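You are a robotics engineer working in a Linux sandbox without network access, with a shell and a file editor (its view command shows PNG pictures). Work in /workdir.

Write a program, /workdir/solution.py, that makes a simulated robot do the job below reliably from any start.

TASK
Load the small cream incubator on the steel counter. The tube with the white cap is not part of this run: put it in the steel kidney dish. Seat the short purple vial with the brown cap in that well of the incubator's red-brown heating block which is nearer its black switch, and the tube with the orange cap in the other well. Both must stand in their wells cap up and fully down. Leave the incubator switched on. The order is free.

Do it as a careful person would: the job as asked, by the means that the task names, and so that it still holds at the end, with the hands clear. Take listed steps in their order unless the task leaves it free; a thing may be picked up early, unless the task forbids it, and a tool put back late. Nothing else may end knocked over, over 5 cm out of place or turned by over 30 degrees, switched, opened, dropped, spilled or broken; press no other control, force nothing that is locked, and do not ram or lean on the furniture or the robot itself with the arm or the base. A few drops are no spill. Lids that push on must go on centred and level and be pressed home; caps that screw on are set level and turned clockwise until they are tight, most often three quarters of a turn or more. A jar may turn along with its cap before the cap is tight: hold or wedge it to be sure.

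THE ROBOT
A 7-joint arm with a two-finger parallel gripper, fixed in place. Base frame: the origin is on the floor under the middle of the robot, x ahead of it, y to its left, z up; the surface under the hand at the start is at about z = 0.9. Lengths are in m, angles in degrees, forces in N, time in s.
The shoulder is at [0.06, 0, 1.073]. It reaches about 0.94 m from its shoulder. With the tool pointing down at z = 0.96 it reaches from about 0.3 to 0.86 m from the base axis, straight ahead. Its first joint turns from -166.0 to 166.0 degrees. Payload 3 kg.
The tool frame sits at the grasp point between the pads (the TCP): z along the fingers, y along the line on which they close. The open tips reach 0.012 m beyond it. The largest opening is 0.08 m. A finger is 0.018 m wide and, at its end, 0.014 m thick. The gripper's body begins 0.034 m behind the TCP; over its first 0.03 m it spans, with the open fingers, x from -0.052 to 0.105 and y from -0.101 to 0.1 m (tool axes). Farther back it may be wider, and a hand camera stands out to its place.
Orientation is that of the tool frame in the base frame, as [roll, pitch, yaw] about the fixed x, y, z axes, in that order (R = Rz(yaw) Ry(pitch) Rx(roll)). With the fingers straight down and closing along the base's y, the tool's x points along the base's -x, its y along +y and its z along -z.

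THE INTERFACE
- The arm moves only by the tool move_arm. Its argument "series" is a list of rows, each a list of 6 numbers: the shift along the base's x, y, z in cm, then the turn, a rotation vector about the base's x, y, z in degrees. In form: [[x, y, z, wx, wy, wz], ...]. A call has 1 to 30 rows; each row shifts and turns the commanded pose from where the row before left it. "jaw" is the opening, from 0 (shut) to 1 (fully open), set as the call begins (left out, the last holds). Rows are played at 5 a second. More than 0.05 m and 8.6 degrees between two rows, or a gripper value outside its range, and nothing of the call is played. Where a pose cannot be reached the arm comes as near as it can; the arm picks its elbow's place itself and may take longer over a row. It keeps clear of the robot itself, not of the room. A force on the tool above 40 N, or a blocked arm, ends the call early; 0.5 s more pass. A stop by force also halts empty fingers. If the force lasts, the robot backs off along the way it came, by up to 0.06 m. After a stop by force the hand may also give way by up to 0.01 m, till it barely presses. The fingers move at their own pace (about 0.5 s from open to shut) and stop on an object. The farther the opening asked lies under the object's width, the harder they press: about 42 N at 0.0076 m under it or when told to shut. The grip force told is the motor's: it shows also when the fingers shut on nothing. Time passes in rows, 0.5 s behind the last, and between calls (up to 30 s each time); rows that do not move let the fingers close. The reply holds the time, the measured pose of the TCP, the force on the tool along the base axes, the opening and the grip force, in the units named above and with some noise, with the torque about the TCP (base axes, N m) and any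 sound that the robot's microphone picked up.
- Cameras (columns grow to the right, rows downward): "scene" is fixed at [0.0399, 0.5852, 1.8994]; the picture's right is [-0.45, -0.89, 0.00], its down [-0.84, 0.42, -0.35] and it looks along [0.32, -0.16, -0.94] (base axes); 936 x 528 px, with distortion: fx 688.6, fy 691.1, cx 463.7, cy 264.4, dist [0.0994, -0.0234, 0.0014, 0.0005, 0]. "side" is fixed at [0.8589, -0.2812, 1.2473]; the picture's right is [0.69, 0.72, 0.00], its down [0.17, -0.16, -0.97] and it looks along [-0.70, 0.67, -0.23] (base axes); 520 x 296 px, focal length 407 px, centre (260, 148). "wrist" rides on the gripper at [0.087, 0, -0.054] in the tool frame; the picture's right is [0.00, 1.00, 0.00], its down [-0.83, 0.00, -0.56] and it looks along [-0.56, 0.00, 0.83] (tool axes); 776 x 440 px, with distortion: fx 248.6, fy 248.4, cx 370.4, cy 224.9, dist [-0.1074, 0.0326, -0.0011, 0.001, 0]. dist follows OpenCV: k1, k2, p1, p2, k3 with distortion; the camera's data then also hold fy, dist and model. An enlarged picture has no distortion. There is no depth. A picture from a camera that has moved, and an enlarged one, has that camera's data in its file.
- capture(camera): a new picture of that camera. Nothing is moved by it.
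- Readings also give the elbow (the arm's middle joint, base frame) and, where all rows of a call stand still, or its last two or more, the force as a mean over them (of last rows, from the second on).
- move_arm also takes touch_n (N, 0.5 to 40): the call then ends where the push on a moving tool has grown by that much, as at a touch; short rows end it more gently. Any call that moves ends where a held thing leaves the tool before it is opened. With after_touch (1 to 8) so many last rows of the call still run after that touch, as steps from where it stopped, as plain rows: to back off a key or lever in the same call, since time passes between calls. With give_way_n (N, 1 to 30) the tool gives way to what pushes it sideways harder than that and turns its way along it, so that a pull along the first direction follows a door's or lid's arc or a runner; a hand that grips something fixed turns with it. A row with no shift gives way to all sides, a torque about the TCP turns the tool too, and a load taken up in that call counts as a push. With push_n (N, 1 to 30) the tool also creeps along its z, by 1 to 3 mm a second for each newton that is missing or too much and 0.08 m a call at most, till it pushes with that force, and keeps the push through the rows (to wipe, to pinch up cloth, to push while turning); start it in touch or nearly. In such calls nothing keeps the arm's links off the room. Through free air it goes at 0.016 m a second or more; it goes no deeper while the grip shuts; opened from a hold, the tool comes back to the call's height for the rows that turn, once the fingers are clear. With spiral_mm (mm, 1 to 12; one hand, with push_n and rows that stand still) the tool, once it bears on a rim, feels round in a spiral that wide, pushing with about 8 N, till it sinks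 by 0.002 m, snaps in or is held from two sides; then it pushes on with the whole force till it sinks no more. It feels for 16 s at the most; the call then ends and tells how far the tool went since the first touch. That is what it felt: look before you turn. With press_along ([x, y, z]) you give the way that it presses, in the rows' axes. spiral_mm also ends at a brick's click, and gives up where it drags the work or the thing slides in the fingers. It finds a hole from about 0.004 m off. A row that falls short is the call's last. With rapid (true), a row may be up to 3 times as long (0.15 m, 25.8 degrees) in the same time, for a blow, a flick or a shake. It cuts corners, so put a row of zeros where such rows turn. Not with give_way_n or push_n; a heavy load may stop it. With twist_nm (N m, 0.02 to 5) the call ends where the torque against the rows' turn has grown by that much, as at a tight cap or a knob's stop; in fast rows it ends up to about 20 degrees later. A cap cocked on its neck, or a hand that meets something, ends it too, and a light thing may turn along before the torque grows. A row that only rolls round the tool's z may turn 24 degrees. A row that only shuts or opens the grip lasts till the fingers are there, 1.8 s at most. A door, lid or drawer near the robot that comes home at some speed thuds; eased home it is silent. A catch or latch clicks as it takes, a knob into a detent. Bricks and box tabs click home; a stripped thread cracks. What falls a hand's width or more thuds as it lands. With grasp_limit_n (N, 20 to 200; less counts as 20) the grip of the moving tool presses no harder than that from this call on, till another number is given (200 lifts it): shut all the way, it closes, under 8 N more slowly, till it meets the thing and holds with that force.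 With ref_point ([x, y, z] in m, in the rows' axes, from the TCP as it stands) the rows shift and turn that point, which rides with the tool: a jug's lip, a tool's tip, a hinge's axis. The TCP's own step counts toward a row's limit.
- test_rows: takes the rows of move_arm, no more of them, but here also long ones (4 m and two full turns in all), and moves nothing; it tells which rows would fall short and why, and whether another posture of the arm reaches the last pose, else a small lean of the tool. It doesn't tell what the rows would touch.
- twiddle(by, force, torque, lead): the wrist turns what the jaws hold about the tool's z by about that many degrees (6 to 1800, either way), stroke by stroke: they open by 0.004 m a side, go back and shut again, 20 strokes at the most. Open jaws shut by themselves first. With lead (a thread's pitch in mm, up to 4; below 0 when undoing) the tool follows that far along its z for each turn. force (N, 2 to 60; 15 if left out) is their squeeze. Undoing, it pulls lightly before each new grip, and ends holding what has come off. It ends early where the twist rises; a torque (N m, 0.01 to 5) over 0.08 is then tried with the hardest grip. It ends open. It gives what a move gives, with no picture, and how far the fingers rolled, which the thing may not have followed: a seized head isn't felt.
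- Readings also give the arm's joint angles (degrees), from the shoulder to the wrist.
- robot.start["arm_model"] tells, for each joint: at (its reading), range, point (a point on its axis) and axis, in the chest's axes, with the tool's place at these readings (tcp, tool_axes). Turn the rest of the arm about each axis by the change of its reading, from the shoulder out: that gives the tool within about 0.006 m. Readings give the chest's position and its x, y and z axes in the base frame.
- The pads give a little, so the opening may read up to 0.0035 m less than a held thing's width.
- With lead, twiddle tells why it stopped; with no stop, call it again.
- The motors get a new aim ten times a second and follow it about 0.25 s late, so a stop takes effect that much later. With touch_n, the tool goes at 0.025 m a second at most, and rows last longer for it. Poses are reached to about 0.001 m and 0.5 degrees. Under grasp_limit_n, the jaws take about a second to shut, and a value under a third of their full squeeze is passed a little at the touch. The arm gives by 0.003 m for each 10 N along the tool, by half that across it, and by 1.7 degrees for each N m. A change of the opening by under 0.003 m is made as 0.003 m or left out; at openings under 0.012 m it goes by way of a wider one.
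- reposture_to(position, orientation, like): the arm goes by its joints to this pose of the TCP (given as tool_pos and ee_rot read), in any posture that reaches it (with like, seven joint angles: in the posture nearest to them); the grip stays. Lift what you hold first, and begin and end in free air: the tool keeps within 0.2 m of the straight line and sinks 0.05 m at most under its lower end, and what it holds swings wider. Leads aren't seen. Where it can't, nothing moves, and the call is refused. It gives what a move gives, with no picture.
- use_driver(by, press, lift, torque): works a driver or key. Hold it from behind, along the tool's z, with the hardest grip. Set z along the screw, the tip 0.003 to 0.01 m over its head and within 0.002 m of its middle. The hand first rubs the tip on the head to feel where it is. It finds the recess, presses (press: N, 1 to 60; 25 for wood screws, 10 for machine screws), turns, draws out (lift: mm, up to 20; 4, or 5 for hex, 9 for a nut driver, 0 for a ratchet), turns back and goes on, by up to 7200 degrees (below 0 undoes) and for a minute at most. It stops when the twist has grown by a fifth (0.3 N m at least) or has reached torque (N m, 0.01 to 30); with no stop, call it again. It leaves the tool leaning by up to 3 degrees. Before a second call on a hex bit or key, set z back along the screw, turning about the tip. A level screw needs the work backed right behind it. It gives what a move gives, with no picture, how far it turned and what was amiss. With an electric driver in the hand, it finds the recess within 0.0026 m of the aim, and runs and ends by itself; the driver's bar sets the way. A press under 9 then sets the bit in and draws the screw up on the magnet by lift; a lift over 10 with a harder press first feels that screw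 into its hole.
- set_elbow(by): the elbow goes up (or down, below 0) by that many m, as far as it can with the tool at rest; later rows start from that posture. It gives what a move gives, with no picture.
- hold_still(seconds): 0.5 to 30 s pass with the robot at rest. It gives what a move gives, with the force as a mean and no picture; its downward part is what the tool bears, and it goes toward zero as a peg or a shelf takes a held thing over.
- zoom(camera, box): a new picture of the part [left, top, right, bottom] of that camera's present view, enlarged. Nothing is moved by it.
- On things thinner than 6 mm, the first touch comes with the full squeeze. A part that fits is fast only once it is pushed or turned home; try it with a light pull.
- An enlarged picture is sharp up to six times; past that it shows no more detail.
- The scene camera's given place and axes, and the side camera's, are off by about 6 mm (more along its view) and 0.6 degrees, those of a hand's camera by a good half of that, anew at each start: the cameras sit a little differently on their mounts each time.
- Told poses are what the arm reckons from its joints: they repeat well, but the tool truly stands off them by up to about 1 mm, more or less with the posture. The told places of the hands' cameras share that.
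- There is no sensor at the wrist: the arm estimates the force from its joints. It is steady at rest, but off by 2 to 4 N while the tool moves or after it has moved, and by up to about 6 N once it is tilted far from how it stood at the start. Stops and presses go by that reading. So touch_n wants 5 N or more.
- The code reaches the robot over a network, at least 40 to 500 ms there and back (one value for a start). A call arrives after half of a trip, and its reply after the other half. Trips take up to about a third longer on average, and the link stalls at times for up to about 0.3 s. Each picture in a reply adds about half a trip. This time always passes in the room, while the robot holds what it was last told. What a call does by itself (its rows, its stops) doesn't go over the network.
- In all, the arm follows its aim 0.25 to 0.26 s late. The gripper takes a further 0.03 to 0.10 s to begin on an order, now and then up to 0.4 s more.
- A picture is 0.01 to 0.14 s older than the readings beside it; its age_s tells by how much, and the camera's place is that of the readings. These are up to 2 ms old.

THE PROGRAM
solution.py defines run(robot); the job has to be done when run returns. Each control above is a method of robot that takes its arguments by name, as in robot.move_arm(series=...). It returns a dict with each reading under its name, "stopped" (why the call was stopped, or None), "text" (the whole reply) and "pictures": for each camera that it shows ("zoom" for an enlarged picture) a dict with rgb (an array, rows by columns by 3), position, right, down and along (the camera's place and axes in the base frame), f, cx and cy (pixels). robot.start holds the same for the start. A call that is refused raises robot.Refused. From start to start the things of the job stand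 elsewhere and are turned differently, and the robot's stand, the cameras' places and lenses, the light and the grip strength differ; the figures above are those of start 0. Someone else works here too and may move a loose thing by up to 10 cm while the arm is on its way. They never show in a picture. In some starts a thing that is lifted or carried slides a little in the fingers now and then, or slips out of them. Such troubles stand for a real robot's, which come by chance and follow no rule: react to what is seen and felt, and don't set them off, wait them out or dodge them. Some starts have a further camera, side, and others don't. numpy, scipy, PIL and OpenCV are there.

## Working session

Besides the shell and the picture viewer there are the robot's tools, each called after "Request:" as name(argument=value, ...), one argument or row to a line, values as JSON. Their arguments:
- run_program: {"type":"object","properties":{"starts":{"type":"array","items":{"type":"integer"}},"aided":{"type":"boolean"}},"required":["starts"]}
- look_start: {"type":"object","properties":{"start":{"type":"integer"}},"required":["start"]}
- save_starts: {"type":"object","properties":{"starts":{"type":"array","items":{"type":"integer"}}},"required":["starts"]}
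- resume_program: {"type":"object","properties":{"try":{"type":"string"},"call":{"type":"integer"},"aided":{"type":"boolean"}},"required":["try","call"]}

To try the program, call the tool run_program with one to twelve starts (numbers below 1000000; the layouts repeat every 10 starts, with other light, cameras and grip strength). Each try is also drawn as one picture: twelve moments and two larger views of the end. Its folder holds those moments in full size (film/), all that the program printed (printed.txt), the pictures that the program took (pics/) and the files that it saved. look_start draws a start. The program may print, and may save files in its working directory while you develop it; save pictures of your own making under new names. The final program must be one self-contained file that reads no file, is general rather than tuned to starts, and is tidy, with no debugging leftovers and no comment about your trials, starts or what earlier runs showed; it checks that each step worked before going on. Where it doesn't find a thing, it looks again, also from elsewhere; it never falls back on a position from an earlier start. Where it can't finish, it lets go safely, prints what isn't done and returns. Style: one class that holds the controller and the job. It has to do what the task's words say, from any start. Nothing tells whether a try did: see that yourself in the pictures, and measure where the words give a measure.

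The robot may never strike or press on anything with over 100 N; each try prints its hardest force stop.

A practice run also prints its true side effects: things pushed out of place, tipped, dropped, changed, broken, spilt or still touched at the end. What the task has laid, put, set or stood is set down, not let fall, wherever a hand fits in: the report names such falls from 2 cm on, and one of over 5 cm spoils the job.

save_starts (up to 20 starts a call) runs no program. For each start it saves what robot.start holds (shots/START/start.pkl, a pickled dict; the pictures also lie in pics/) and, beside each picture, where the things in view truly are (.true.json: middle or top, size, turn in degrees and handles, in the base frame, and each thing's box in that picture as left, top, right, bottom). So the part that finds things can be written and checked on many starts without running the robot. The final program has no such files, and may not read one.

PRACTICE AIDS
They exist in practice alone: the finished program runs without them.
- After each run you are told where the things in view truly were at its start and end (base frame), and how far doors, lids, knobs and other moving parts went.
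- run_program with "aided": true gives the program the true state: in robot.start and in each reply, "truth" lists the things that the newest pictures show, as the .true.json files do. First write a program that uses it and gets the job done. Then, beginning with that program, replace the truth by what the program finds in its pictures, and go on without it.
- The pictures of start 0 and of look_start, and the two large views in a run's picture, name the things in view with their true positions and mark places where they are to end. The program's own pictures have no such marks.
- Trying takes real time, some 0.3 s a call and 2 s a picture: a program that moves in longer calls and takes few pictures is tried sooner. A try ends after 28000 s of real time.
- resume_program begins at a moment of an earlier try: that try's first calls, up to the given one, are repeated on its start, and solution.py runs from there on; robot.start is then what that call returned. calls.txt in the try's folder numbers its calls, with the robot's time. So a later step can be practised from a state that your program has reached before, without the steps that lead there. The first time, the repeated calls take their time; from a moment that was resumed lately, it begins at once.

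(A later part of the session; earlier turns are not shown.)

View /workdir/v/sc0.png

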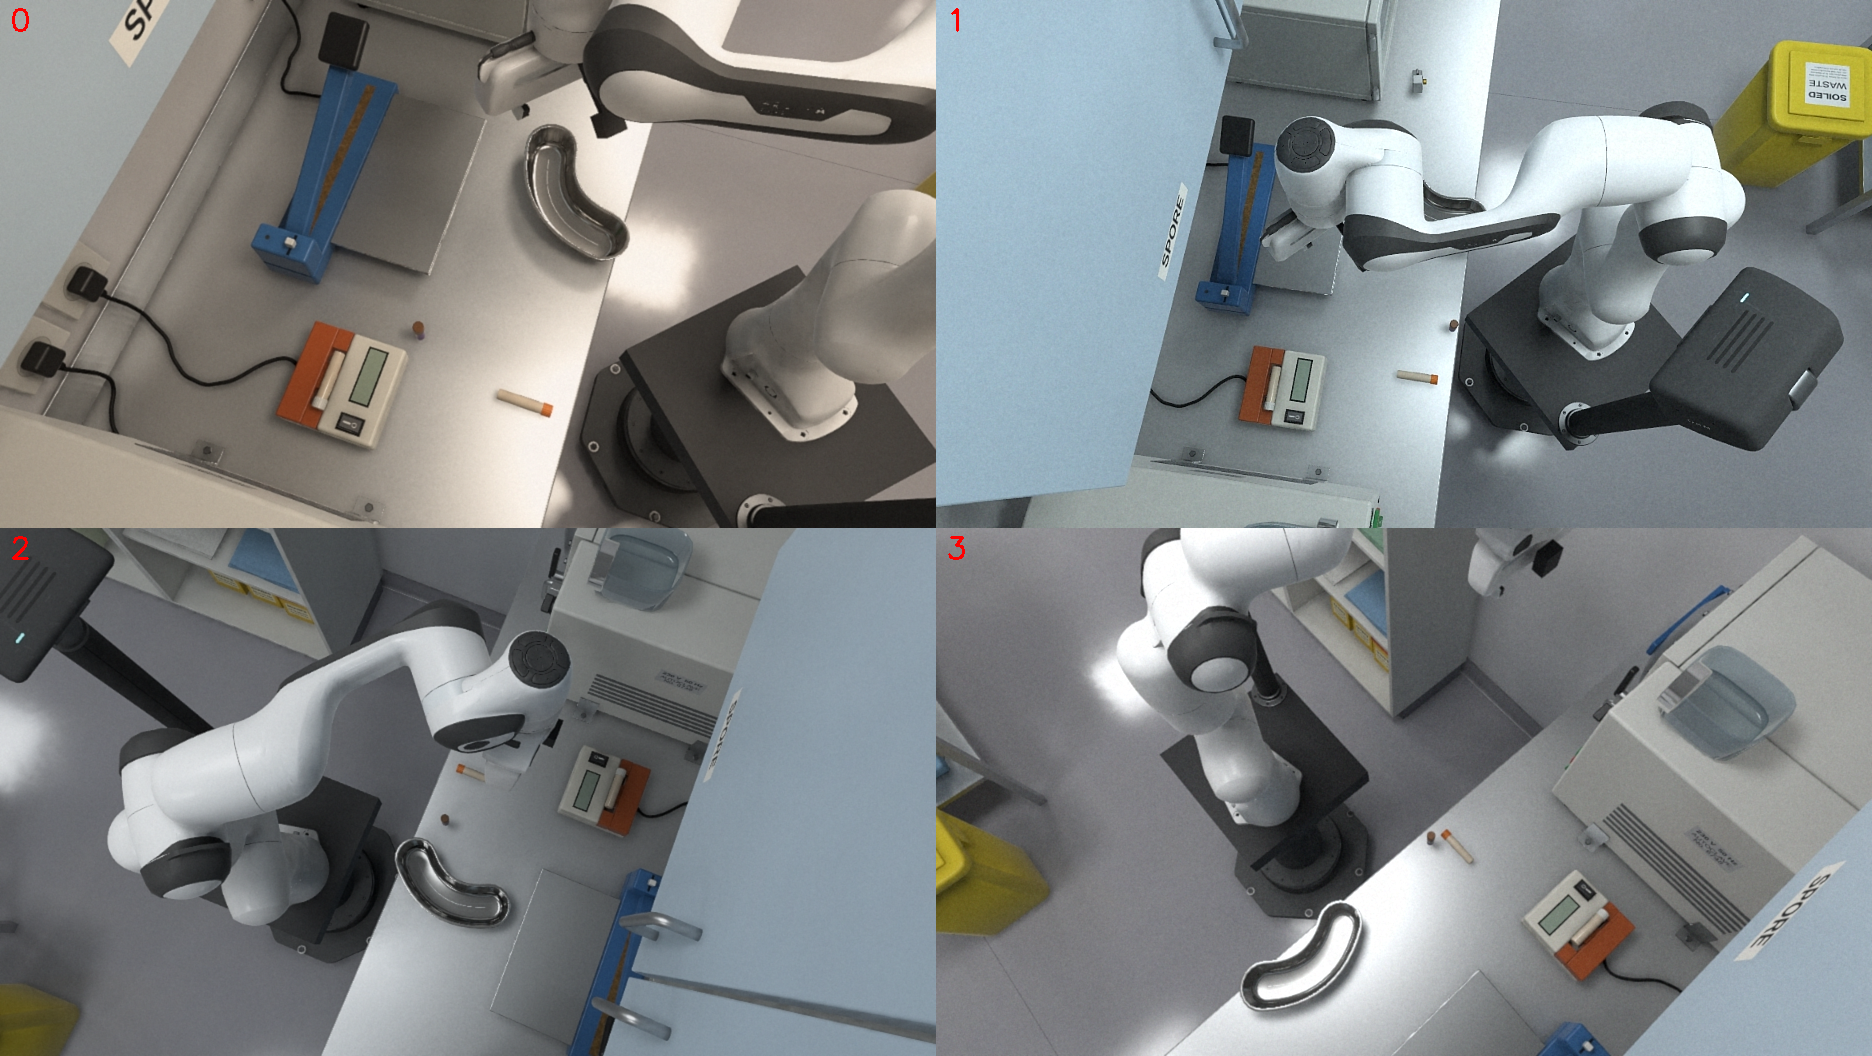

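View /workdir/v/sc1.png

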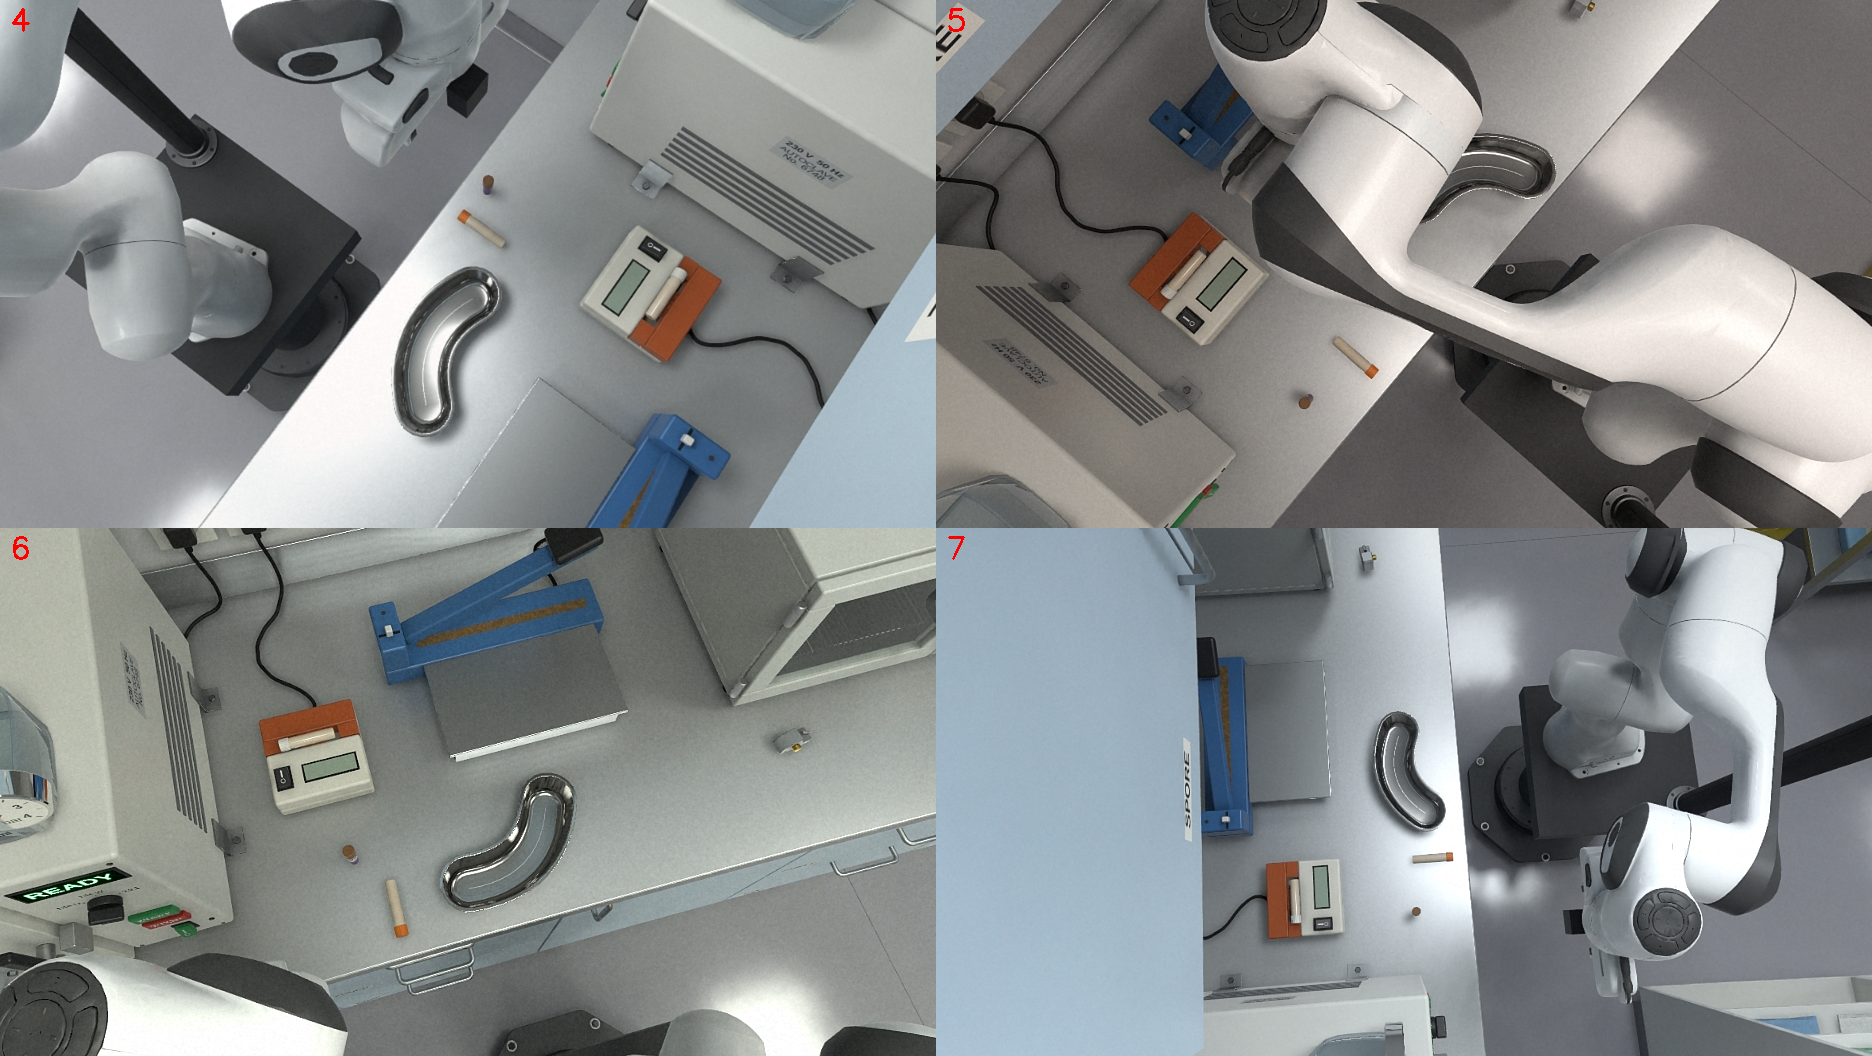

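View /workdir/v/sc2.png

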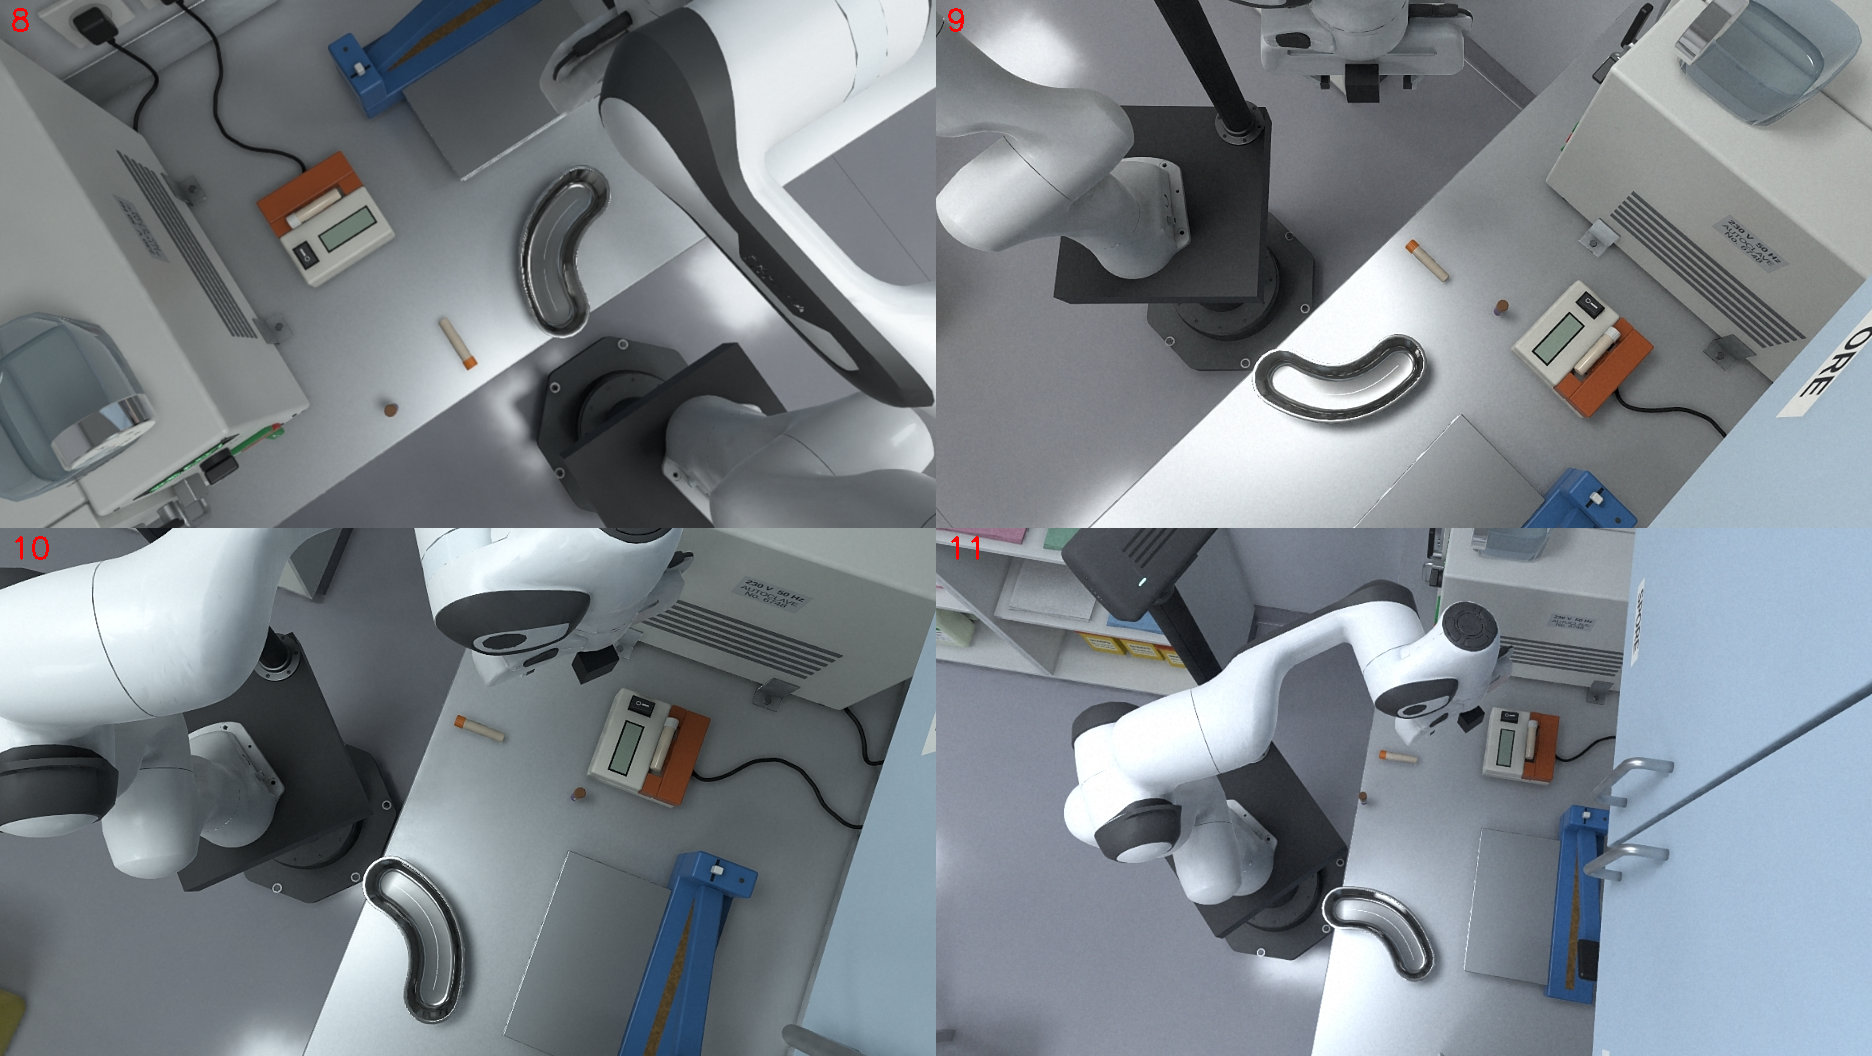

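```bash
cd /workdir; python3 -c "
import pickle,cv2,numpy as np
D=[pickle.load(open(f'shots/{s}/start.pkl','rb')) for s in range(20)]
for s,d in enumerate(D):
    w=d['pictures']['wrist']; print(s,list(d['pictures']),w['f'],w['fy'],w['cx'],w['cy'],w['dist'], np.round(w['position']-np.array(d['tool_pos']),4), w['along'], d['pictures']['scene']['f'], d['finger_gap'])
a=[D[s]['pictures']['wrist']['rgb'] for s in (1,2,5,6)]
cv2.imwrite('v/w.png',np.vstack([np.hstack(a[:2]),np.hstack(a[2:])])[:,:,::-1])
a=[D[s]['pictures']['side']['rgb'] for s in range(1,20) if 'side' in D[s]['pictures']][:9]
cv2.imwrite('v/s.png',np.vstack([np.hstack(a[:3]),np.hstack(a[3:6]),np.hstack(a[6:9])])[:,:,::-1])
"
```

```text
0 ['scene', 'wrist', 'side'] 248.6 248.4 370.4 224.9 [-0.1074  0.0326 -0.0011  0.001   0.    ] [-0.087  -0.0011  0.0533] [ 0.562  -0.0018 -0.8272] 688.6 0.0801
1 ['scene', 'wrist', 'side'] 248.6 248.4 370.4 224.9 [-0.1074  0.0326 -0.0011  0.001   0.    ] [-0.0868 -0.0013  0.0531] [ 5.629e-01 -3.000e-04 -8.266e-01] 688.6 0.0799
2 ['scene', 'wrist', 'side'] 248.6 248.4 370.4 224.9 [-0.1074  0.0326 -0.0011  0.001   0.    ] [-0.087  -0.0012  0.0531] [ 0.562   0.     -0.8272] 688.6 0.0799
3 ['scene', 'wrist', 'side'] 248.6 248.4 370.4 224.9 [-0.1074  0.0326 -0.0011  0.001   0.    ] [-0.0869 -0.0012  0.0532] [ 0.5619  0.001  -0.8272] 572.3 0.0799
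4 ['scene', 'wrist', 'side'] 248.6 248.4 370.4 224.9 [-0.1074  0.0326 -0.0011  0.001   0.    ] [-0.0868 -0.001   0.0534] [ 5.610e-01 -7.000e-04 -8.278e-01] 688.6 0.0801
5 ['scene', 'wrist', 'side'] 248.6 248.4 370.4 224.9 [-0.1074  0.0326 -0.0011  0.001   0.    ] [-0.0868 -0.0011  0.0531] [ 5.625e-01  3.000e-04 -8.268e-01] 688.6 0.0801
6 ['scene', 'wrist', 'side'] 248.6 248.4 370.4 224.9 [-0.1074  0.0326 -0.0011  0.001   0.    ] [-0.0867 -0.0008  0.0535] [ 5.620e-01 -7.000e-04 -8.271e-01] 688.6 0.0799
7 ['scene', 'wrist', 'side'] 248.6 248.4 370.4 224.9 [-0.1074  0.0326 -0.0011  0.001   0.    ] [-0.087  -0.0009  0.0531] [ 0.5625 -0.0019 -0.8268] 688.6 0.08
8 ['scene', 'wrist', 'side'] 248.6 248.4 370.4 224.9 [-0.1074  0.0326 -0.0011  0.001   0.    ] [-0.0868 -0.0012  0.0532] [ 0.563   0.0009 -0.8265] 688.6 0.08
9 ['scene', 'wrist', 'side'] 248.6 248.4 370.4 224.9 [-0.1074  0.0326 -0.0011  0.001   0.    ] [-0.0872 -0.0014  0.0533] [ 0.5621  0.0045 -0.8271] 688.6 0.08
10 ['scene', 'wrist', 'side'] 248.6 248.4 370.4 224.9 [-0.1074  0.0326 -0.0011  0.001   0.    ] [-0.0868 -0.0011  0.0533] [ 0.5611  0.002  -0.8278] 688.6 0.08
11 ['scene', 'wrist', 'side'] 248.6 248.4 370.4 224.9 [-0.1074  0.0326 -0.0011  0.001   0.    ] [-0.0869 -0.0011  0.0534] [ 5.625e-01 -4.000e-04 -8.268e-01] 688.6 0.08
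12 ['scene', 'wrist', 'side'] 248.6 248.4 370.4 224.9 [-0.1074  0.0326 -0.0011  0.001   0.    ] [-0.0868 -0.0014  0.0535] [ 5.603e-01 -5.000e-04 -8.283e-01] 674.3 0.08
13 ['scene', 'wrist', 'side'] 248.6 248.4 370.4 224.9 [-0.1074  0.0326 -0.0011  0.001   0.    ] [-0.0869 -0.0011  0.0534] [ 0.5631 -0.0009 -0.8264] 688.6 0.0801
14 ['scene', 'wrist', 'side'] 248.6 248.4 370.4 224.9 [-0.1074  0.0326 -0.0011  0.001   0.    ] [-0.0868 -0.0011  0.0536] [ 5.622e-01  3.000e-04 -8.270e-01] 688.6 0.08
15 ['scene', 'wrist', 'side'] 248.6 248.4 370.4 224.9 [-0.1074  0.0326 -0.0011  0.001   0.    ] [-0.087  -0.0013  0.0532] [ 5.621e-01  2.000e-04 -8.270e-01] 688.6 0.08
16 ['scene', 'wrist', 'side'] 248.6 248.4 370.4 224.9 [-0.1074  0.0326 -0.0011  0.001   0.    ] [-0.087  -0.0011  0.0533] [ 5.617e-01 -6.000e-04 -8.274e-01] 688.6 0.0801
17 ['scene', 'wrist', 'side'] 248.6 248.4 370.4 224.9 [-0.1074  0.0326 -0.0011  0.001   0.    ] [-0.0869 -0.0016  0.0535] [ 0.5615  0.0015 -0.8275] 688.6 0.08
18 ['scene', 'wrist', 'side'] 248.6 248.4 370.4 224.9 [-0.1074  0.0326 -0.0011  0.001   0.    ] [-0.0868 -0.0015  0.0535] [ 0.5616  0.002  -0.8274] 688.6 0.08
19 ['scene', 'wrist', 'side'] 248.6 248.4 370.4 224.9 [-0.1074  0.0326 -0.0011  0.001   0.    ] [-0.0865 -0.0013  0.0532] [ 0.5614  0.001  -0.8275] 688.6 0.08
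```

View /workdir/v/w.png

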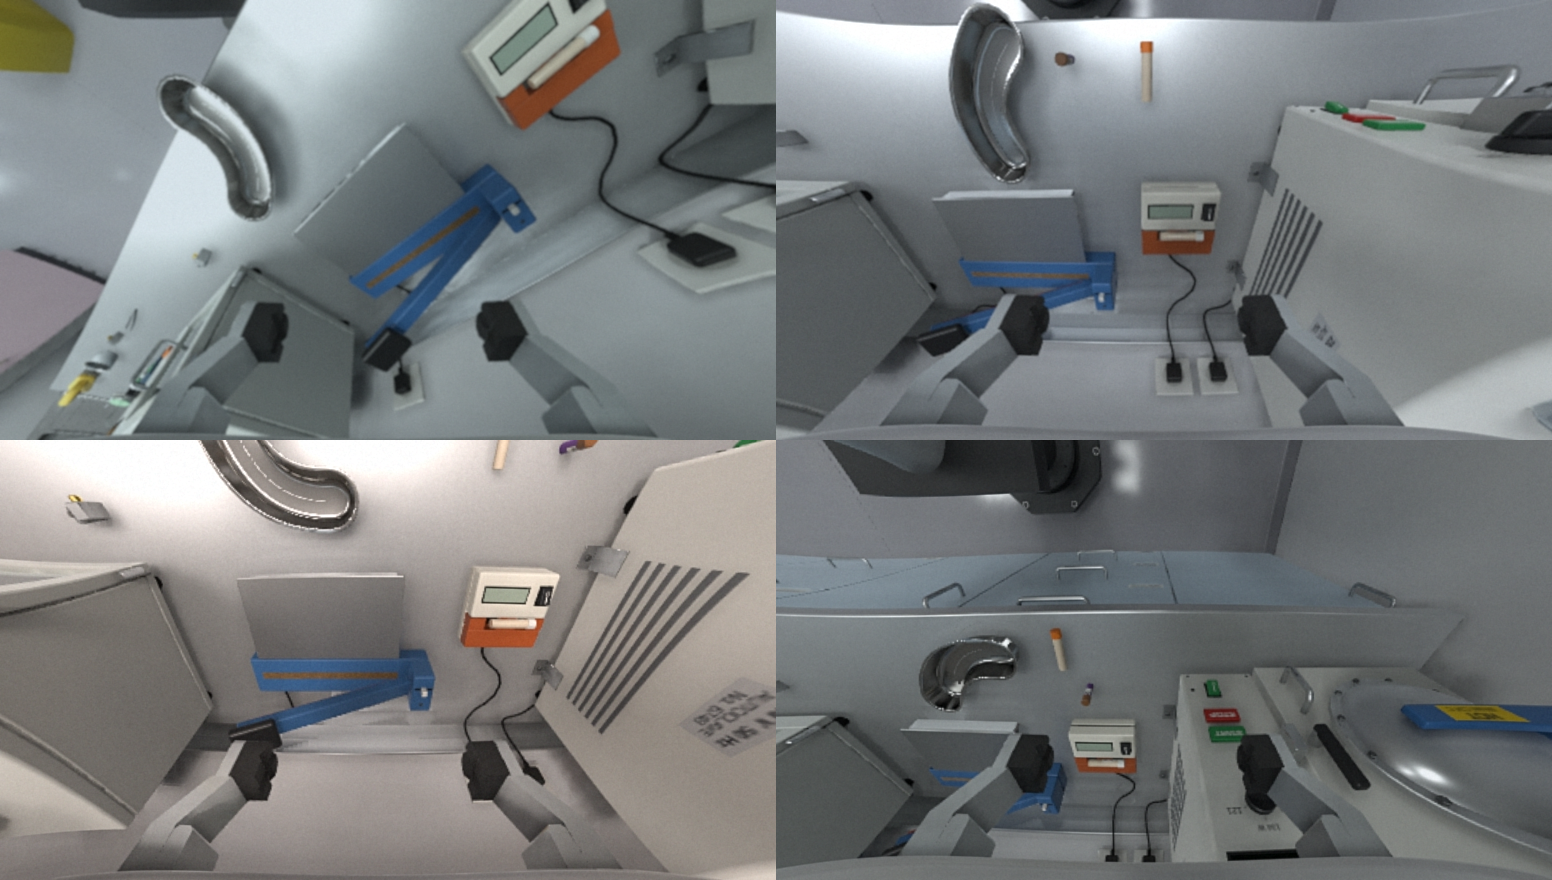

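View /workdir/v/s.png

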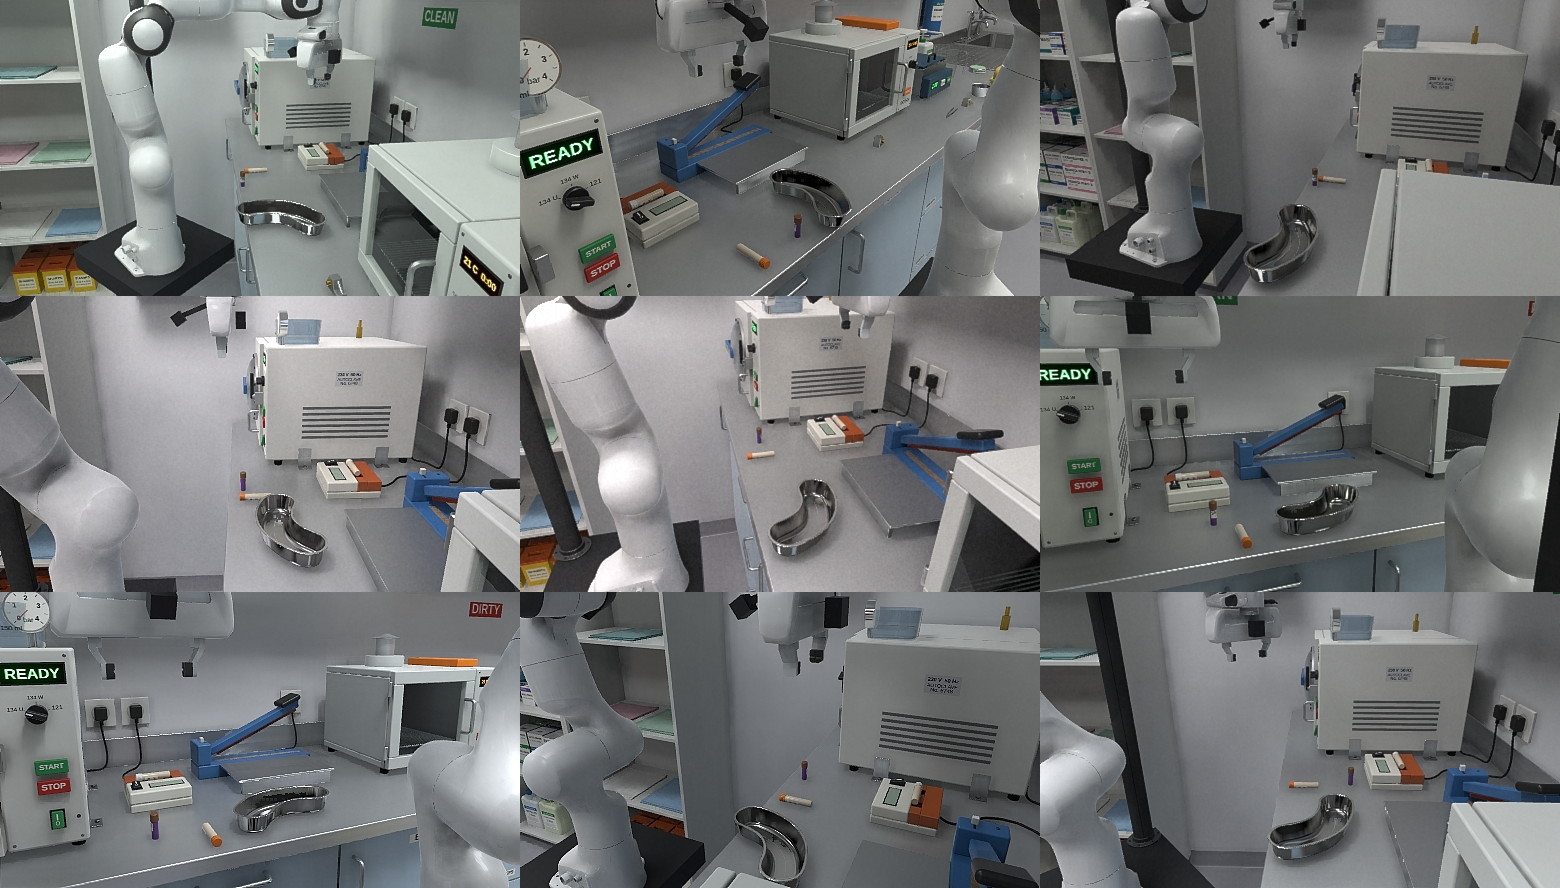

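```bash
cd /workdir; cat > dev/lib.py <<'E'
import numpy as np, pickle, time, cv2
from scipy.spatial.transform import Rotation as Rot
def Rof(r): return Rot.from_euler('xyz', r['ee_rot'], degrees=True).as_matrix()
def Rz(a): return Rot.from_euler('z',a,degrees=True).as_matrix()
def Ry(a): return Rot.from_euler('y',a,degrees=True).as_matrix()
def Rx(a): return Rot.from_euler('x',a,degrees=True).as_matrix()
DOWN=np.diag([-1.,1,-1])
class X:
    def __init__(s,robot):
        s.robot=robot; s.r=robot.start; s.p=np.array(s.r['tool_pos']); s.R=Rof(s.r); s.n=0; s.truth={}
        s.note(s.r)
    def note(s,r):
        for t in r.get('truth',[]) if isinstance(r.get('truth'),list) else (r.get('truth') or {}).get('things',[]): s.truth[t['name']]=t
    def save(s,name,r):
        r=dict(r); r.setdefault('tool_pos',s.r['tool_pos']); r.setdefault('ee_rot',s.r['ee_rot'])
        pickle.dump(r,open(f'{name}.pkl','wb'))
    def go(s,p,R=None,step=0.04,ang=8,hold=0,**k):
        R=s.R if R is None else R
        d=np.array(p)-s.p; w=Rot.from_matrix(R@s.R.T).as_rotvec(degrees=True)
        n=int(max(1,np.ceil(np.linalg.norm(d)/step),np.ceil(np.linalg.norm(w)/ang)))
        rows=[list(map(float,np.r_[d/n*100,w/n]))]*n+[[0]*6]*hold
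        while rows:
            s.r=s.robot.move_arm(series=rows[:30],**k); rows=rows[30:]; s.note(s.r)
            if s.r['stopped']: break
        s.p=np.array(p,float); s.R=R
        e=np.array(s.r['tool_pos'])-s.p; ew=Rot.from_matrix(Rof(s.r)@R.T).as_rotvec(degrees=True)
        print('go',np.round(p,4),'err mm',np.round(e*1000,1),np.round(ew,2),'t',s.r['clock'],s.r['stopped'],'F',s.r['contact_force'],'gap',s.r['finger_gap'],s.r['finger_force'],'q',s.r['joint angles'],list(s.r.get('pictures',{})))
        if s.r['stopped']: s.p=np.array(s.r['tool_pos']); s.R=Rof(s.r); print(s.r['text'])
        return s.r
def proj(c,P):
    P=np.atleast_2d(P)-c['position']; x=P@c['right']/(P@c['along']); y=P@c['down']/(P@c['along'])
    if 'dist' in c:
        k1,k2,p1,p2,k3=c['dist']; r2=x*x+y*y; g=1+k1*r2+k2*r2*r2+k3*r2**3
        x,y=x*g+2*p1*x*y+p2*(r2+2*x*x), y*g+p1*(r2+2*y*y)+2*p2*x*y
    return np.c_[c['f']*x+c['cx'],c.get('fy',c['f'])*y+c['cy']]
def zoomat(x,cam,c,P,half,name):
    u,v=proj(c,P)[0]; H,W=c['rgb'].shape[:2]
    b=[int(max(0,u-half)),int(max(0,v-half*H/W)),int(min(W,u+half)),int(min(H,v+half*H/W))]
    r=x.robot.zoom(camera=cam,box=b); x.save(name,r); print(name,b,{k:(v.shape if k=='rgb' else v) for k,v in r['pictures']['zoom'].items()}); return r
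E
cat > dev/e1.py <<'E'
def run(robot):
    x=X(robot); print(type(robot.start.get('truth')), list(x.truth), dir(robot))
    T=x.truth
    wl=np.array(T['incubator left well']['top']); wr=np.array(T['incubator right well']['top'])
    v=(wl-wr)/np.linalg.norm(wl-wr); u=np.cross(v,[0,0,1]); O=(wl+wr)/2-0.021*u; O[2]=0.9
    B=np.c_[u,v,[0,0,1]]
    W=lambda a,b,c: O+B@np.array([a,b,c])
    R0=B@DOWN
    r=x.go(W(-0.2,-0.1,0.3),R0); print(r['text']); x.save('a',r)
    r=robot.capture(camera='wrist'); print(r['text'], list(r)); 
    r=x.go(W(0.0,-0.03,0.15),R0); x.save('b',r)
    c=r['pictures']['wrist']
    zoomat(x,'wrist',c,W(0,0,0.048),120,'z1')
    zoomat(x,'wrist',c,W(-0.034,0.05,0.05),50,'z2')
    zoomat(x,'wrist',c,x.p,180,'z3')
    r=x.go(W(0.0,-0.03,0.15),R0,jaw=0,hold=3); x.save('c',r)
    zoomat(x,'wrist',c,x.p,64,'z4')
    zoomat(x,'scene',robot.start['pictures']['scene'],W(0,0,0.048),78,'z5')
    for n,nm in enumerate(['cell fluid tube','spore test vial','kidney dish']):
        P=np.array(x.truth[nm]['centre'])
        r=x.go([P[0],P[1],1.08],R0,jaw=1)
        r=x.go([P[0],P[1],1.0 if n<2 else 1.05],R0,jaw=1); x.save(f'd{n}',r)
        zoomat(x,'wrist',r['pictures']['wrist'],P,100 if n<2 else 250,f'zd{n}')
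        r=x.go([P[0],P[1],1.08],R0,jaw=1)
E
cat dev/lib.py dev/e1.py > solution.py
```

```text
(no output)
```

Request:
run_program(
  starts=[2],
  aided=true,
)

```text
start 2: the program crashed; ended at 4 s after 3 calls; force stops 0; side effects: none; picture: runs/002_start2/film.png
truly, at the start (base frame, m): counterweight tube middle [0.626, 0.375, 0.956], turned -180.0 degrees; kidney dish middle [0.397, 0.074, 0.921], turned -11.0 degrees; spore test vial middle [0.34, 0.197, 0.926], turned 93.0 degrees; incubator left well top [0.631, 0.4, 0.92], turned -90.0 degrees; cell fluid tube middle [0.36, 0.31, 0.908], turned -90.0 degrees; incubator right well top [0.631, 0.34, 0.92], turned -90.0 degrees; incubator switch middle [0.576, 0.42, 0.953], turned to -12.0 degrees (shut -12.0, open 12.0); autoclave program dial middle [0.389, 0.585, 1.155], turned to 0.0 degrees (shut 0.0, open 140.0); autoclave start key middle [0.396, 0.573, 1.065], slid to -0.0 (shut 0.0, open 0.003); autoclave stop key middle [0.396, 0.573, 1.03], slid to -0.0 (shut 0.0, open 0.003); spore incubator middle [0.61, 0.37, 0.924], turned -90.0 degrees; autoclave switch middle [0.395, 0.573, 0.971], turned to 12.0 degrees (shut -12.0, open 12.0); autoclave lock lever middle [0.367, 0.678, 1.115], turned to 0.0 degrees (shut 0.0, open 90.0); sealing time slider middle [0.738, 0.22, 1.008], slid to 0.012 (shut 0.0, open 0.024)
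truly, at the end (base frame, m): counterweight tube middle [0.626, 0.375, 0.956], turned -180.0 degrees; kidney dish middle [0.397, 0.074, 0.921], turned -11.0 degrees; spore test vial middle [0.34, 0.197, 0.926], turned 93.0 degrees; incubator left well top [0.631, 0.4, 0.92], turned -90.0 degrees; cell fluid tube middle [0.36, 0.31, 0.908], turned -90.0 degrees; incubator right well top [0.631, 0.34, 0.92], turned -90.0 degrees; incubator switch middle [0.576, 0.42, 0.953], turned to -12.0 degrees (shut -12.0, open 12.0); spore incubator middle [0.61, 0.37, 0.924], turned -90.0 degrees; sealing time slider middle [0.738, 0.22, 1.008], slid to 0.012 (shut 0.0, open 0.024); spore incubator cord middle [0.84, 0.386, 0.928]; heat sealer middle [0.673, 0.06, 0.95], turned -90.0 degrees; autoclave start key middle [0.396, 0.573, 1.065], slid to -0.0 (shut 0.0, open 0.003); autoclave stop key middle [0.396, 0.573, 1.03], slid to -0.0 (shut 0.0, open 0.003); autoclave switch middle [0.395, 0.573, 0.971], turned to 12.0 degrees (shut -12.0, open 12.0); sealer arm middle [0.75, 0.031, 1.048], turned to -24.0 degrees (shut -24.0, open 0.0); autoclave program dial middle [0.389, 0.585, 1.155], turned to 0.0 degrees (shut 0.0, open 140.0)
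truly, parts that move: incubator switch turns from -12 (shut) to 12 (open) degrees: -12 at the start, -12 to -12 on the way, -12 at the end; autoclave program dial turns from 0 (shut) to 140 (open) degrees: 0 at the start, 0 to 0 on the way, 0 at the end; autoclave start key slides from 0 (shut) to 3 (open) mm: -0 at the start, -0 to -0 on the way, -0 at the end; autoclave stop key slides from 0 (shut) to 3 (open) mm: -0 at the start, -0 to -0 on the way, -0 at the end; autoclave switch turns from -12 (shut) to 12 (open) degrees: 12 at the start, 12 to 12 on the way, 12 at the end; autoclave lock lever turns from 0 (shut) to 90 (open) degrees: 0 at the start, 0 to 0 on the way, 0 at the end; sealing time slider slides from 0 (shut) to 24 (open) mm: 12 at the start, 12 to 12 on the way, 12 at the end; sealer arm turns from -24 (shut) to 0 (open) degrees: -24 at the start, -24 to -24 on the way, -24 at the end
<class 'list'> ['counterweight tube', 'kidney dish', 'spore test vial', 'incubator left well', 'cell fluid tube', 'incubator right well', 'incubator switch', 'autoclave program dial', 'autoclave start key', 'autoclave stop key', 'spore incubator', 'autoclave switch', 'autoclave lock lever', 'sealing time slider'] ['Refused', '__class__', '__copy__', '__deepcopy__', '__delattr__', '__dict__', '__dir__', '__doc__', '__eq__', '__firstlineno__', '__format__', '__ge__', '__getattr__', '__getattribute__', '__getstate__', '__gt__', '__hash__', '__init__', '__init_subclass__', '__le__', '__lt__', '__module__', '__ne__', '__new__', '__reduce__', '__reduce_ex__', '__repr__', '__setattr__', '__sizeof__', '__static_attributes__', '__str__', '__subclasshook__', '__weakref__', '_answer', '_n', 'start']
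go [0.41 0.27 1.2 ] err mm [ 0.2 -0.5 -0.7] [0.1 0.  0. ] t 1.3 None F [0.3, -1.2, 0.5] gap 0.0799 0.0 q [35.5, -21.5, 1.7, 122.3, 0.7, 79.1, 37.0] []
clock: 1.3
tool_pos: [0.4102, 0.2695, 1.1993]
ee_rot: [179.9, 0.0, -180.0]
contact_force: [0.3, -1.2, 0.5]
ft_torque: [0.11, -0.09, -0.03]
finger_gap: 0.0799
finger_force: 0.0
joint angles: [35.5, -21.5, 1.7, 122.3, 0.7, 79.1, 37.0]
elbow: [0.0271, -0.0209, 1.3971]
joints allow a turn about the tool's z of: [90.0, -300.0]
chest position: [-0.0, 0.0, 1.073]
chest axes: [[1.0, 0.0, 0.0], [0.0, 1.0, 0.0], [0.0, 0.0, 1.0]]
taken ['stopped', 'text', 'taken', 'truth', 'pictures']
go [0.61 0.34 1.05] err mm [ 0.2 -0.1  0.5] [-0.   0.1  0. ] t 4.0 None F [-1.3, -1.2, 1.3] gap 0.0799 0.1 q [31.8, 18.1, -0.1, 97.2, 0.1, 64.7, 31.7] []
Traceback (most recent call last):
  File "solution.py", line 51, in run
    c=r['pictures']['wrist']
      ~~~~~~~~~~~~~^^^^^^^^^
KeyError: 'wrist'
```

```bash
cd /workdir; python3 - <<'E'
s=open('dev/lib.py').read()
s=s.replace("    def go(","    def cap(s,name,cam='wrist'):\n        r=s.robot.capture(camera=cam); s.note(r); s.save(name,r); return r['pictures'][cam]\n    def go(")
open('dev/lib.py','w').write(s)
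E
cat > dev/e1.py <<'E'
def run(robot):
    x=X(robot)
    T=x.truth
    wl=np.array(T['incubator left well']['top']); wr=np.array(T['incubator right well']['top'])
    v=(wl-wr)/np.linalg.norm(wl-wr); u=np.cross(v,[0,0,1]); O=(wl+wr)/2-0.021*u; O[2]=0.9
    B=np.c_[u,v,[0,0,1]]
    W=lambda a,b,c: O+B@np.array([a,b,c])
    R0=B@DOWN
    r=x.go(W(-0.2,-0.1,0.3),R0); x.cap('a')
    r=x.go(W(0.0,-0.03,0.15),R0); c=x.cap('b')
    zoomat(x,'wrist',c,W(0,0,0.048),120,'z1')
    zoomat(x,'wrist',c,W(-0.034,0.05,0.05),50,'z2')
    zoomat(x,'wrist',c,x.p,180,'z3')
    r=x.go(W(0.0,-0.03,0.15),R0,jaw=0,hold=3); c=x.cap('c')
    zoomat(x,'wrist',c,x.p,64,'z4')
    zoomat(x,'scene',robot.start['pictures']['scene'],W(0,0,0.048),78,'z5')
    for n,nm in enumerate(['cell fluid tube','spore test vial','kidney dish']):
        P=np.array(x.truth[nm]['centre'])
        r=x.go([P[0],P[1],1.08],R0,jaw=1)
        r=x.go([P[0],P[1],1.0 if n<2 else 1.05],R0,jaw=1); c=x.cap(f'd{n}')
        zoomat(x,'wrist',c,P,100 if n<2 else 250,f'zd{n}')
        r=x.go([P[0],P[1],1.08],R0,jaw=1)
E
cat dev/lib.py dev/e1.py > solution.py
```

```text
(no output)
```

Request:
run_program(
  starts=[2],
  aided=true,
)

```text
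start 2: the program ran to its end; ended at 24 s after 26 calls; force stops 0; side effects: none; picture: runs/003_start2/film.png
truly, at the start (base frame, m): counterweight tube middle [0.626, 0.375, 0.956], turned -180.0 degrees; kidney dish middle [0.397, 0.074, 0.921], turned -11.0 degrees; spore test vial middle [0.34, 0.197, 0.926], turned 93.0 degrees; incubator left well top [0.631, 0.4, 0.92], turned -90.0 degrees; cell fluid tube middle [0.36, 0.31, 0.908], turned -90.0 degrees; incubator right well top [0.631, 0.34, 0.92], turned -90.0 degrees; incubator switch middle [0.576, 0.42, 0.953], turned to -12.0 degrees (shut -12.0, open 12.0); autoclave program dial middle [0.389, 0.585, 1.155], turned to 0.0 degrees (shut 0.0, open 140.0); autoclave start key middle [0.396, 0.573, 1.065], slid to -0.0 (shut 0.0, open 0.003); autoclave stop key middle [0.396, 0.573, 1.03], slid to -0.0 (shut 0.0, open 0.003); spore incubator middle [0.61, 0.37, 0.924], turned -90.0 degrees; autoclave switch middle [0.395, 0.573, 0.971], turned to 12.0 degrees (shut -12.0, open 12.0); autoclave lock lever middle [0.367, 0.678, 1.115], turned to 0.0 degrees (shut 0.0, open 90.0); sealing time slider middle [0.738, 0.22, 1.008], slid to 0.012 (shut 0.0, open 0.024)
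truly, at the end (base frame, m): counterweight tube middle [0.626, 0.375, 0.956], turned -180.0 degrees; kidney dish middle [0.397, 0.074, 0.921], turned -11.0 degrees; spore test vial middle [0.34, 0.197, 0.926], turned 93.0 degrees; incubator left well top [0.631, 0.4, 0.92], turned -90.0 degrees; cell fluid tube middle [0.36, 0.31, 0.908], turned -90.0 degrees; incubator right well top [0.631, 0.34, 0.92], turned -90.0 degrees; incubator switch middle [0.576, 0.42, 0.953], turned to -12.0 degrees (shut -12.0, open 12.0); sealer arm middle [0.75, 0.031, 1.048], turned to -24.0 degrees (shut -24.0, open 0.0); heat sealer middle [0.673, 0.06, 0.95], turned -90.0 degrees; sealing time slider middle [0.738, 0.22, 1.008], slid to 0.012 (shut 0.0, open 0.024); spore incubator middle [0.61, 0.37, 0.924], turned -90.0 degrees; spare needle guide middle [0.446, -0.331, 0.915], turned -80.0 degrees
truly, parts that move: incubator switch turns from -12 (shut) to 12 (open) degrees: -12 at the start, -12 to -12 on the way, -12 at the end; autoclave program dial turns from 0 (shut) to 140 (open) degrees: 0 at the start, 0 to 0 on the way, 0 at the end; autoclave start key slides from 0 (shut) to 3 (open) mm: -0 at the start, -0 to -0 on the way, -0 at the end; autoclave stop key slides from 0 (shut) to 3 (open) mm: -0 at the start, -0 to -0 on the way, -0 at the end; autoclave switch turns from -12 (shut) to 12 (open) degrees: 12 at the start, 12 to 12 on the way, 12 at the end; autoclave lock lever turns from 0 (shut) to 90 (open) degrees: 0 at the start, 0 to 0 on the way, 0 at the end; sealing time slider slides from 0 (shut) to 24 (open) mm: 12 at the start, 12 to 12 on the way, 12 at the end; sealer arm turns from -24 (shut) to 0 (open) degrees: -24 at the start, -24 to -24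 on the way, -24 at the end
ht': array([0.927, 0.375, 0.   ]), 'down': array([ 0.3667, -0.9064, -0.2098]), 'along': array([-0.0787,  0.1945, -0.9777]), 'f': 4133.6, 'cx': -344.0, 'cy': 312.8, 'age_s': 0.028, 'rgb': (526, 936, 3)}
go [0.36 0.31 1.08] err mm [ 0.1 -0.1 -0.4] [-0.   0.  -0.1] t 11.2 None F [-2.1, 0.6, -2.5] gap 0.0797 0.0 q [40.4, -20.6, 5.1, 139.1, 2.0, 61.4, 44.4] []
go [0.36 0.31 1.  ] err mm [ 0.3  0.2 -0.1] [ 0.   0.2 -0.1] t 12.5 None F [-0.7, -1.9, 0.2] gap 0.0797 0.1 q [39.8, -14.4, 6.0, 145.7, 2.1, 48.7, 44.4] []
zd0 [271, 153, 471, 266] {'position': array([0.2737, 0.3091, 1.0539]), 'right': array([ 6.e-04,  1.e+00, -8.e-04]), 'down': array([ 8.289e-01, -1.000e-04,  5.595e-01]), 'along': array([ 0.5595, -0.001 , -0.8289]), 'f': 940.7, 'cx': 386.4, 'cy': 281.2, 'age_s': 0.033, 'rgb': (443, 776, 3)}
go [0.36 0.31 1.08] err mm [-0.1 -0.3 -0.2] [ 0.   0.2 -0.1] t 14.7 None F [-0.8, -0.9, -1.0] gap 0.0797 0.1 q [39.4, -20.6, 6.1, 139.0, 2.5, 61.7, 44.0] []
go [0.34  0.197 1.08 ] err mm [-0.5 -0.4 -0.5] [ 0.2  0.2 -0. ] t 16.1 None F [-0.4, 0.0, -0.6] gap 0.0797 0.1 q [36.4, -37.9, -1.3, 152.8, -0.6, 65.2, 35.7] []
go [0.34  0.197 1.   ] err mm [ 0.6 -0.3 -0.6] [ 0.   0.2 -0.1] t 17.4 None F [0.8, -0.9, 0.3] gap 0.0797 0.0 q [35.8, -31.4, -0.8, 160.7, -0.4, 51.0, 35.5] []
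zd1 [272, 169, 472, 282] {'position': array([0.2534, 0.1958, 1.0532]), 'right': array([ 5.e-04,  1.e+00, -7.e-04]), 'down': array([ 0.8287, -0.    ,  0.5597]), 'along': array([ 0.5598, -0.0009, -0.8287]), 'f': 942.2, 'cx': 382.1, 'cy': 218.4, 'age_s': 0.026, 'rgb': (443, 776, 3)}
go [0.34  0.197 1.08 ] err mm [-0.4  0.1  0.6] [ 0.   0.2 -0.1] t 19.6 None F [-1.5, -1.2, -2.1] gap 0.0797 0.1 q [36.5, -37.9, -1.2, 152.5, -0.7, 65.5, 35.9] []
go [0.397 0.074 1.08 ] err mm [ 0.2 -0.7  0. ] [ 0.   0.2 -0.1] t 21.4 None F [-1.3, 0.3, -1.8] gap 0.0797 0.1 q [28.0, -38.3, -14.2, 152.0, -9.5, 66.0, 20.7] []
go [0.397 0.074 1.05 ] err mm [ 0.6 -0.3  0.2] [ 0.   0.2 -0.1] t 22.3 None F [-1.9, 0.8, -0.3] gap 0.0797 0.1 q [27.6, -36.5, -14.7, 155.3, -9.9, 60.9, 20.7] []
zd2 [122, 45, 622, 328] {'position': array([0.3105, 0.0728, 1.1039]), 'right': array([ 4.0e-04,  1.0e+00, -1.4e-03]), 'down': array([8.288e-01, 4.000e-04, 5.595e-01]), 'along': array([ 0.5595, -0.0014, -0.8288]), 'f': 351.9, 'cx': 386.9, 'cy': 280.0, 'age_s': 0.025, 'rgb': (443, 776, 3)}
go [0.397 0.074 1.08 ] err mm [-0.3 -0.7  0.2] [ 0.   0.1 -0.1] t 24.1 None F [0.0, -0.6, -2.5] gap 0.0797 0.0 q [27.5, -38.4, -13.7, 152.0, -9.3, 65.9, 20.6] []
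```

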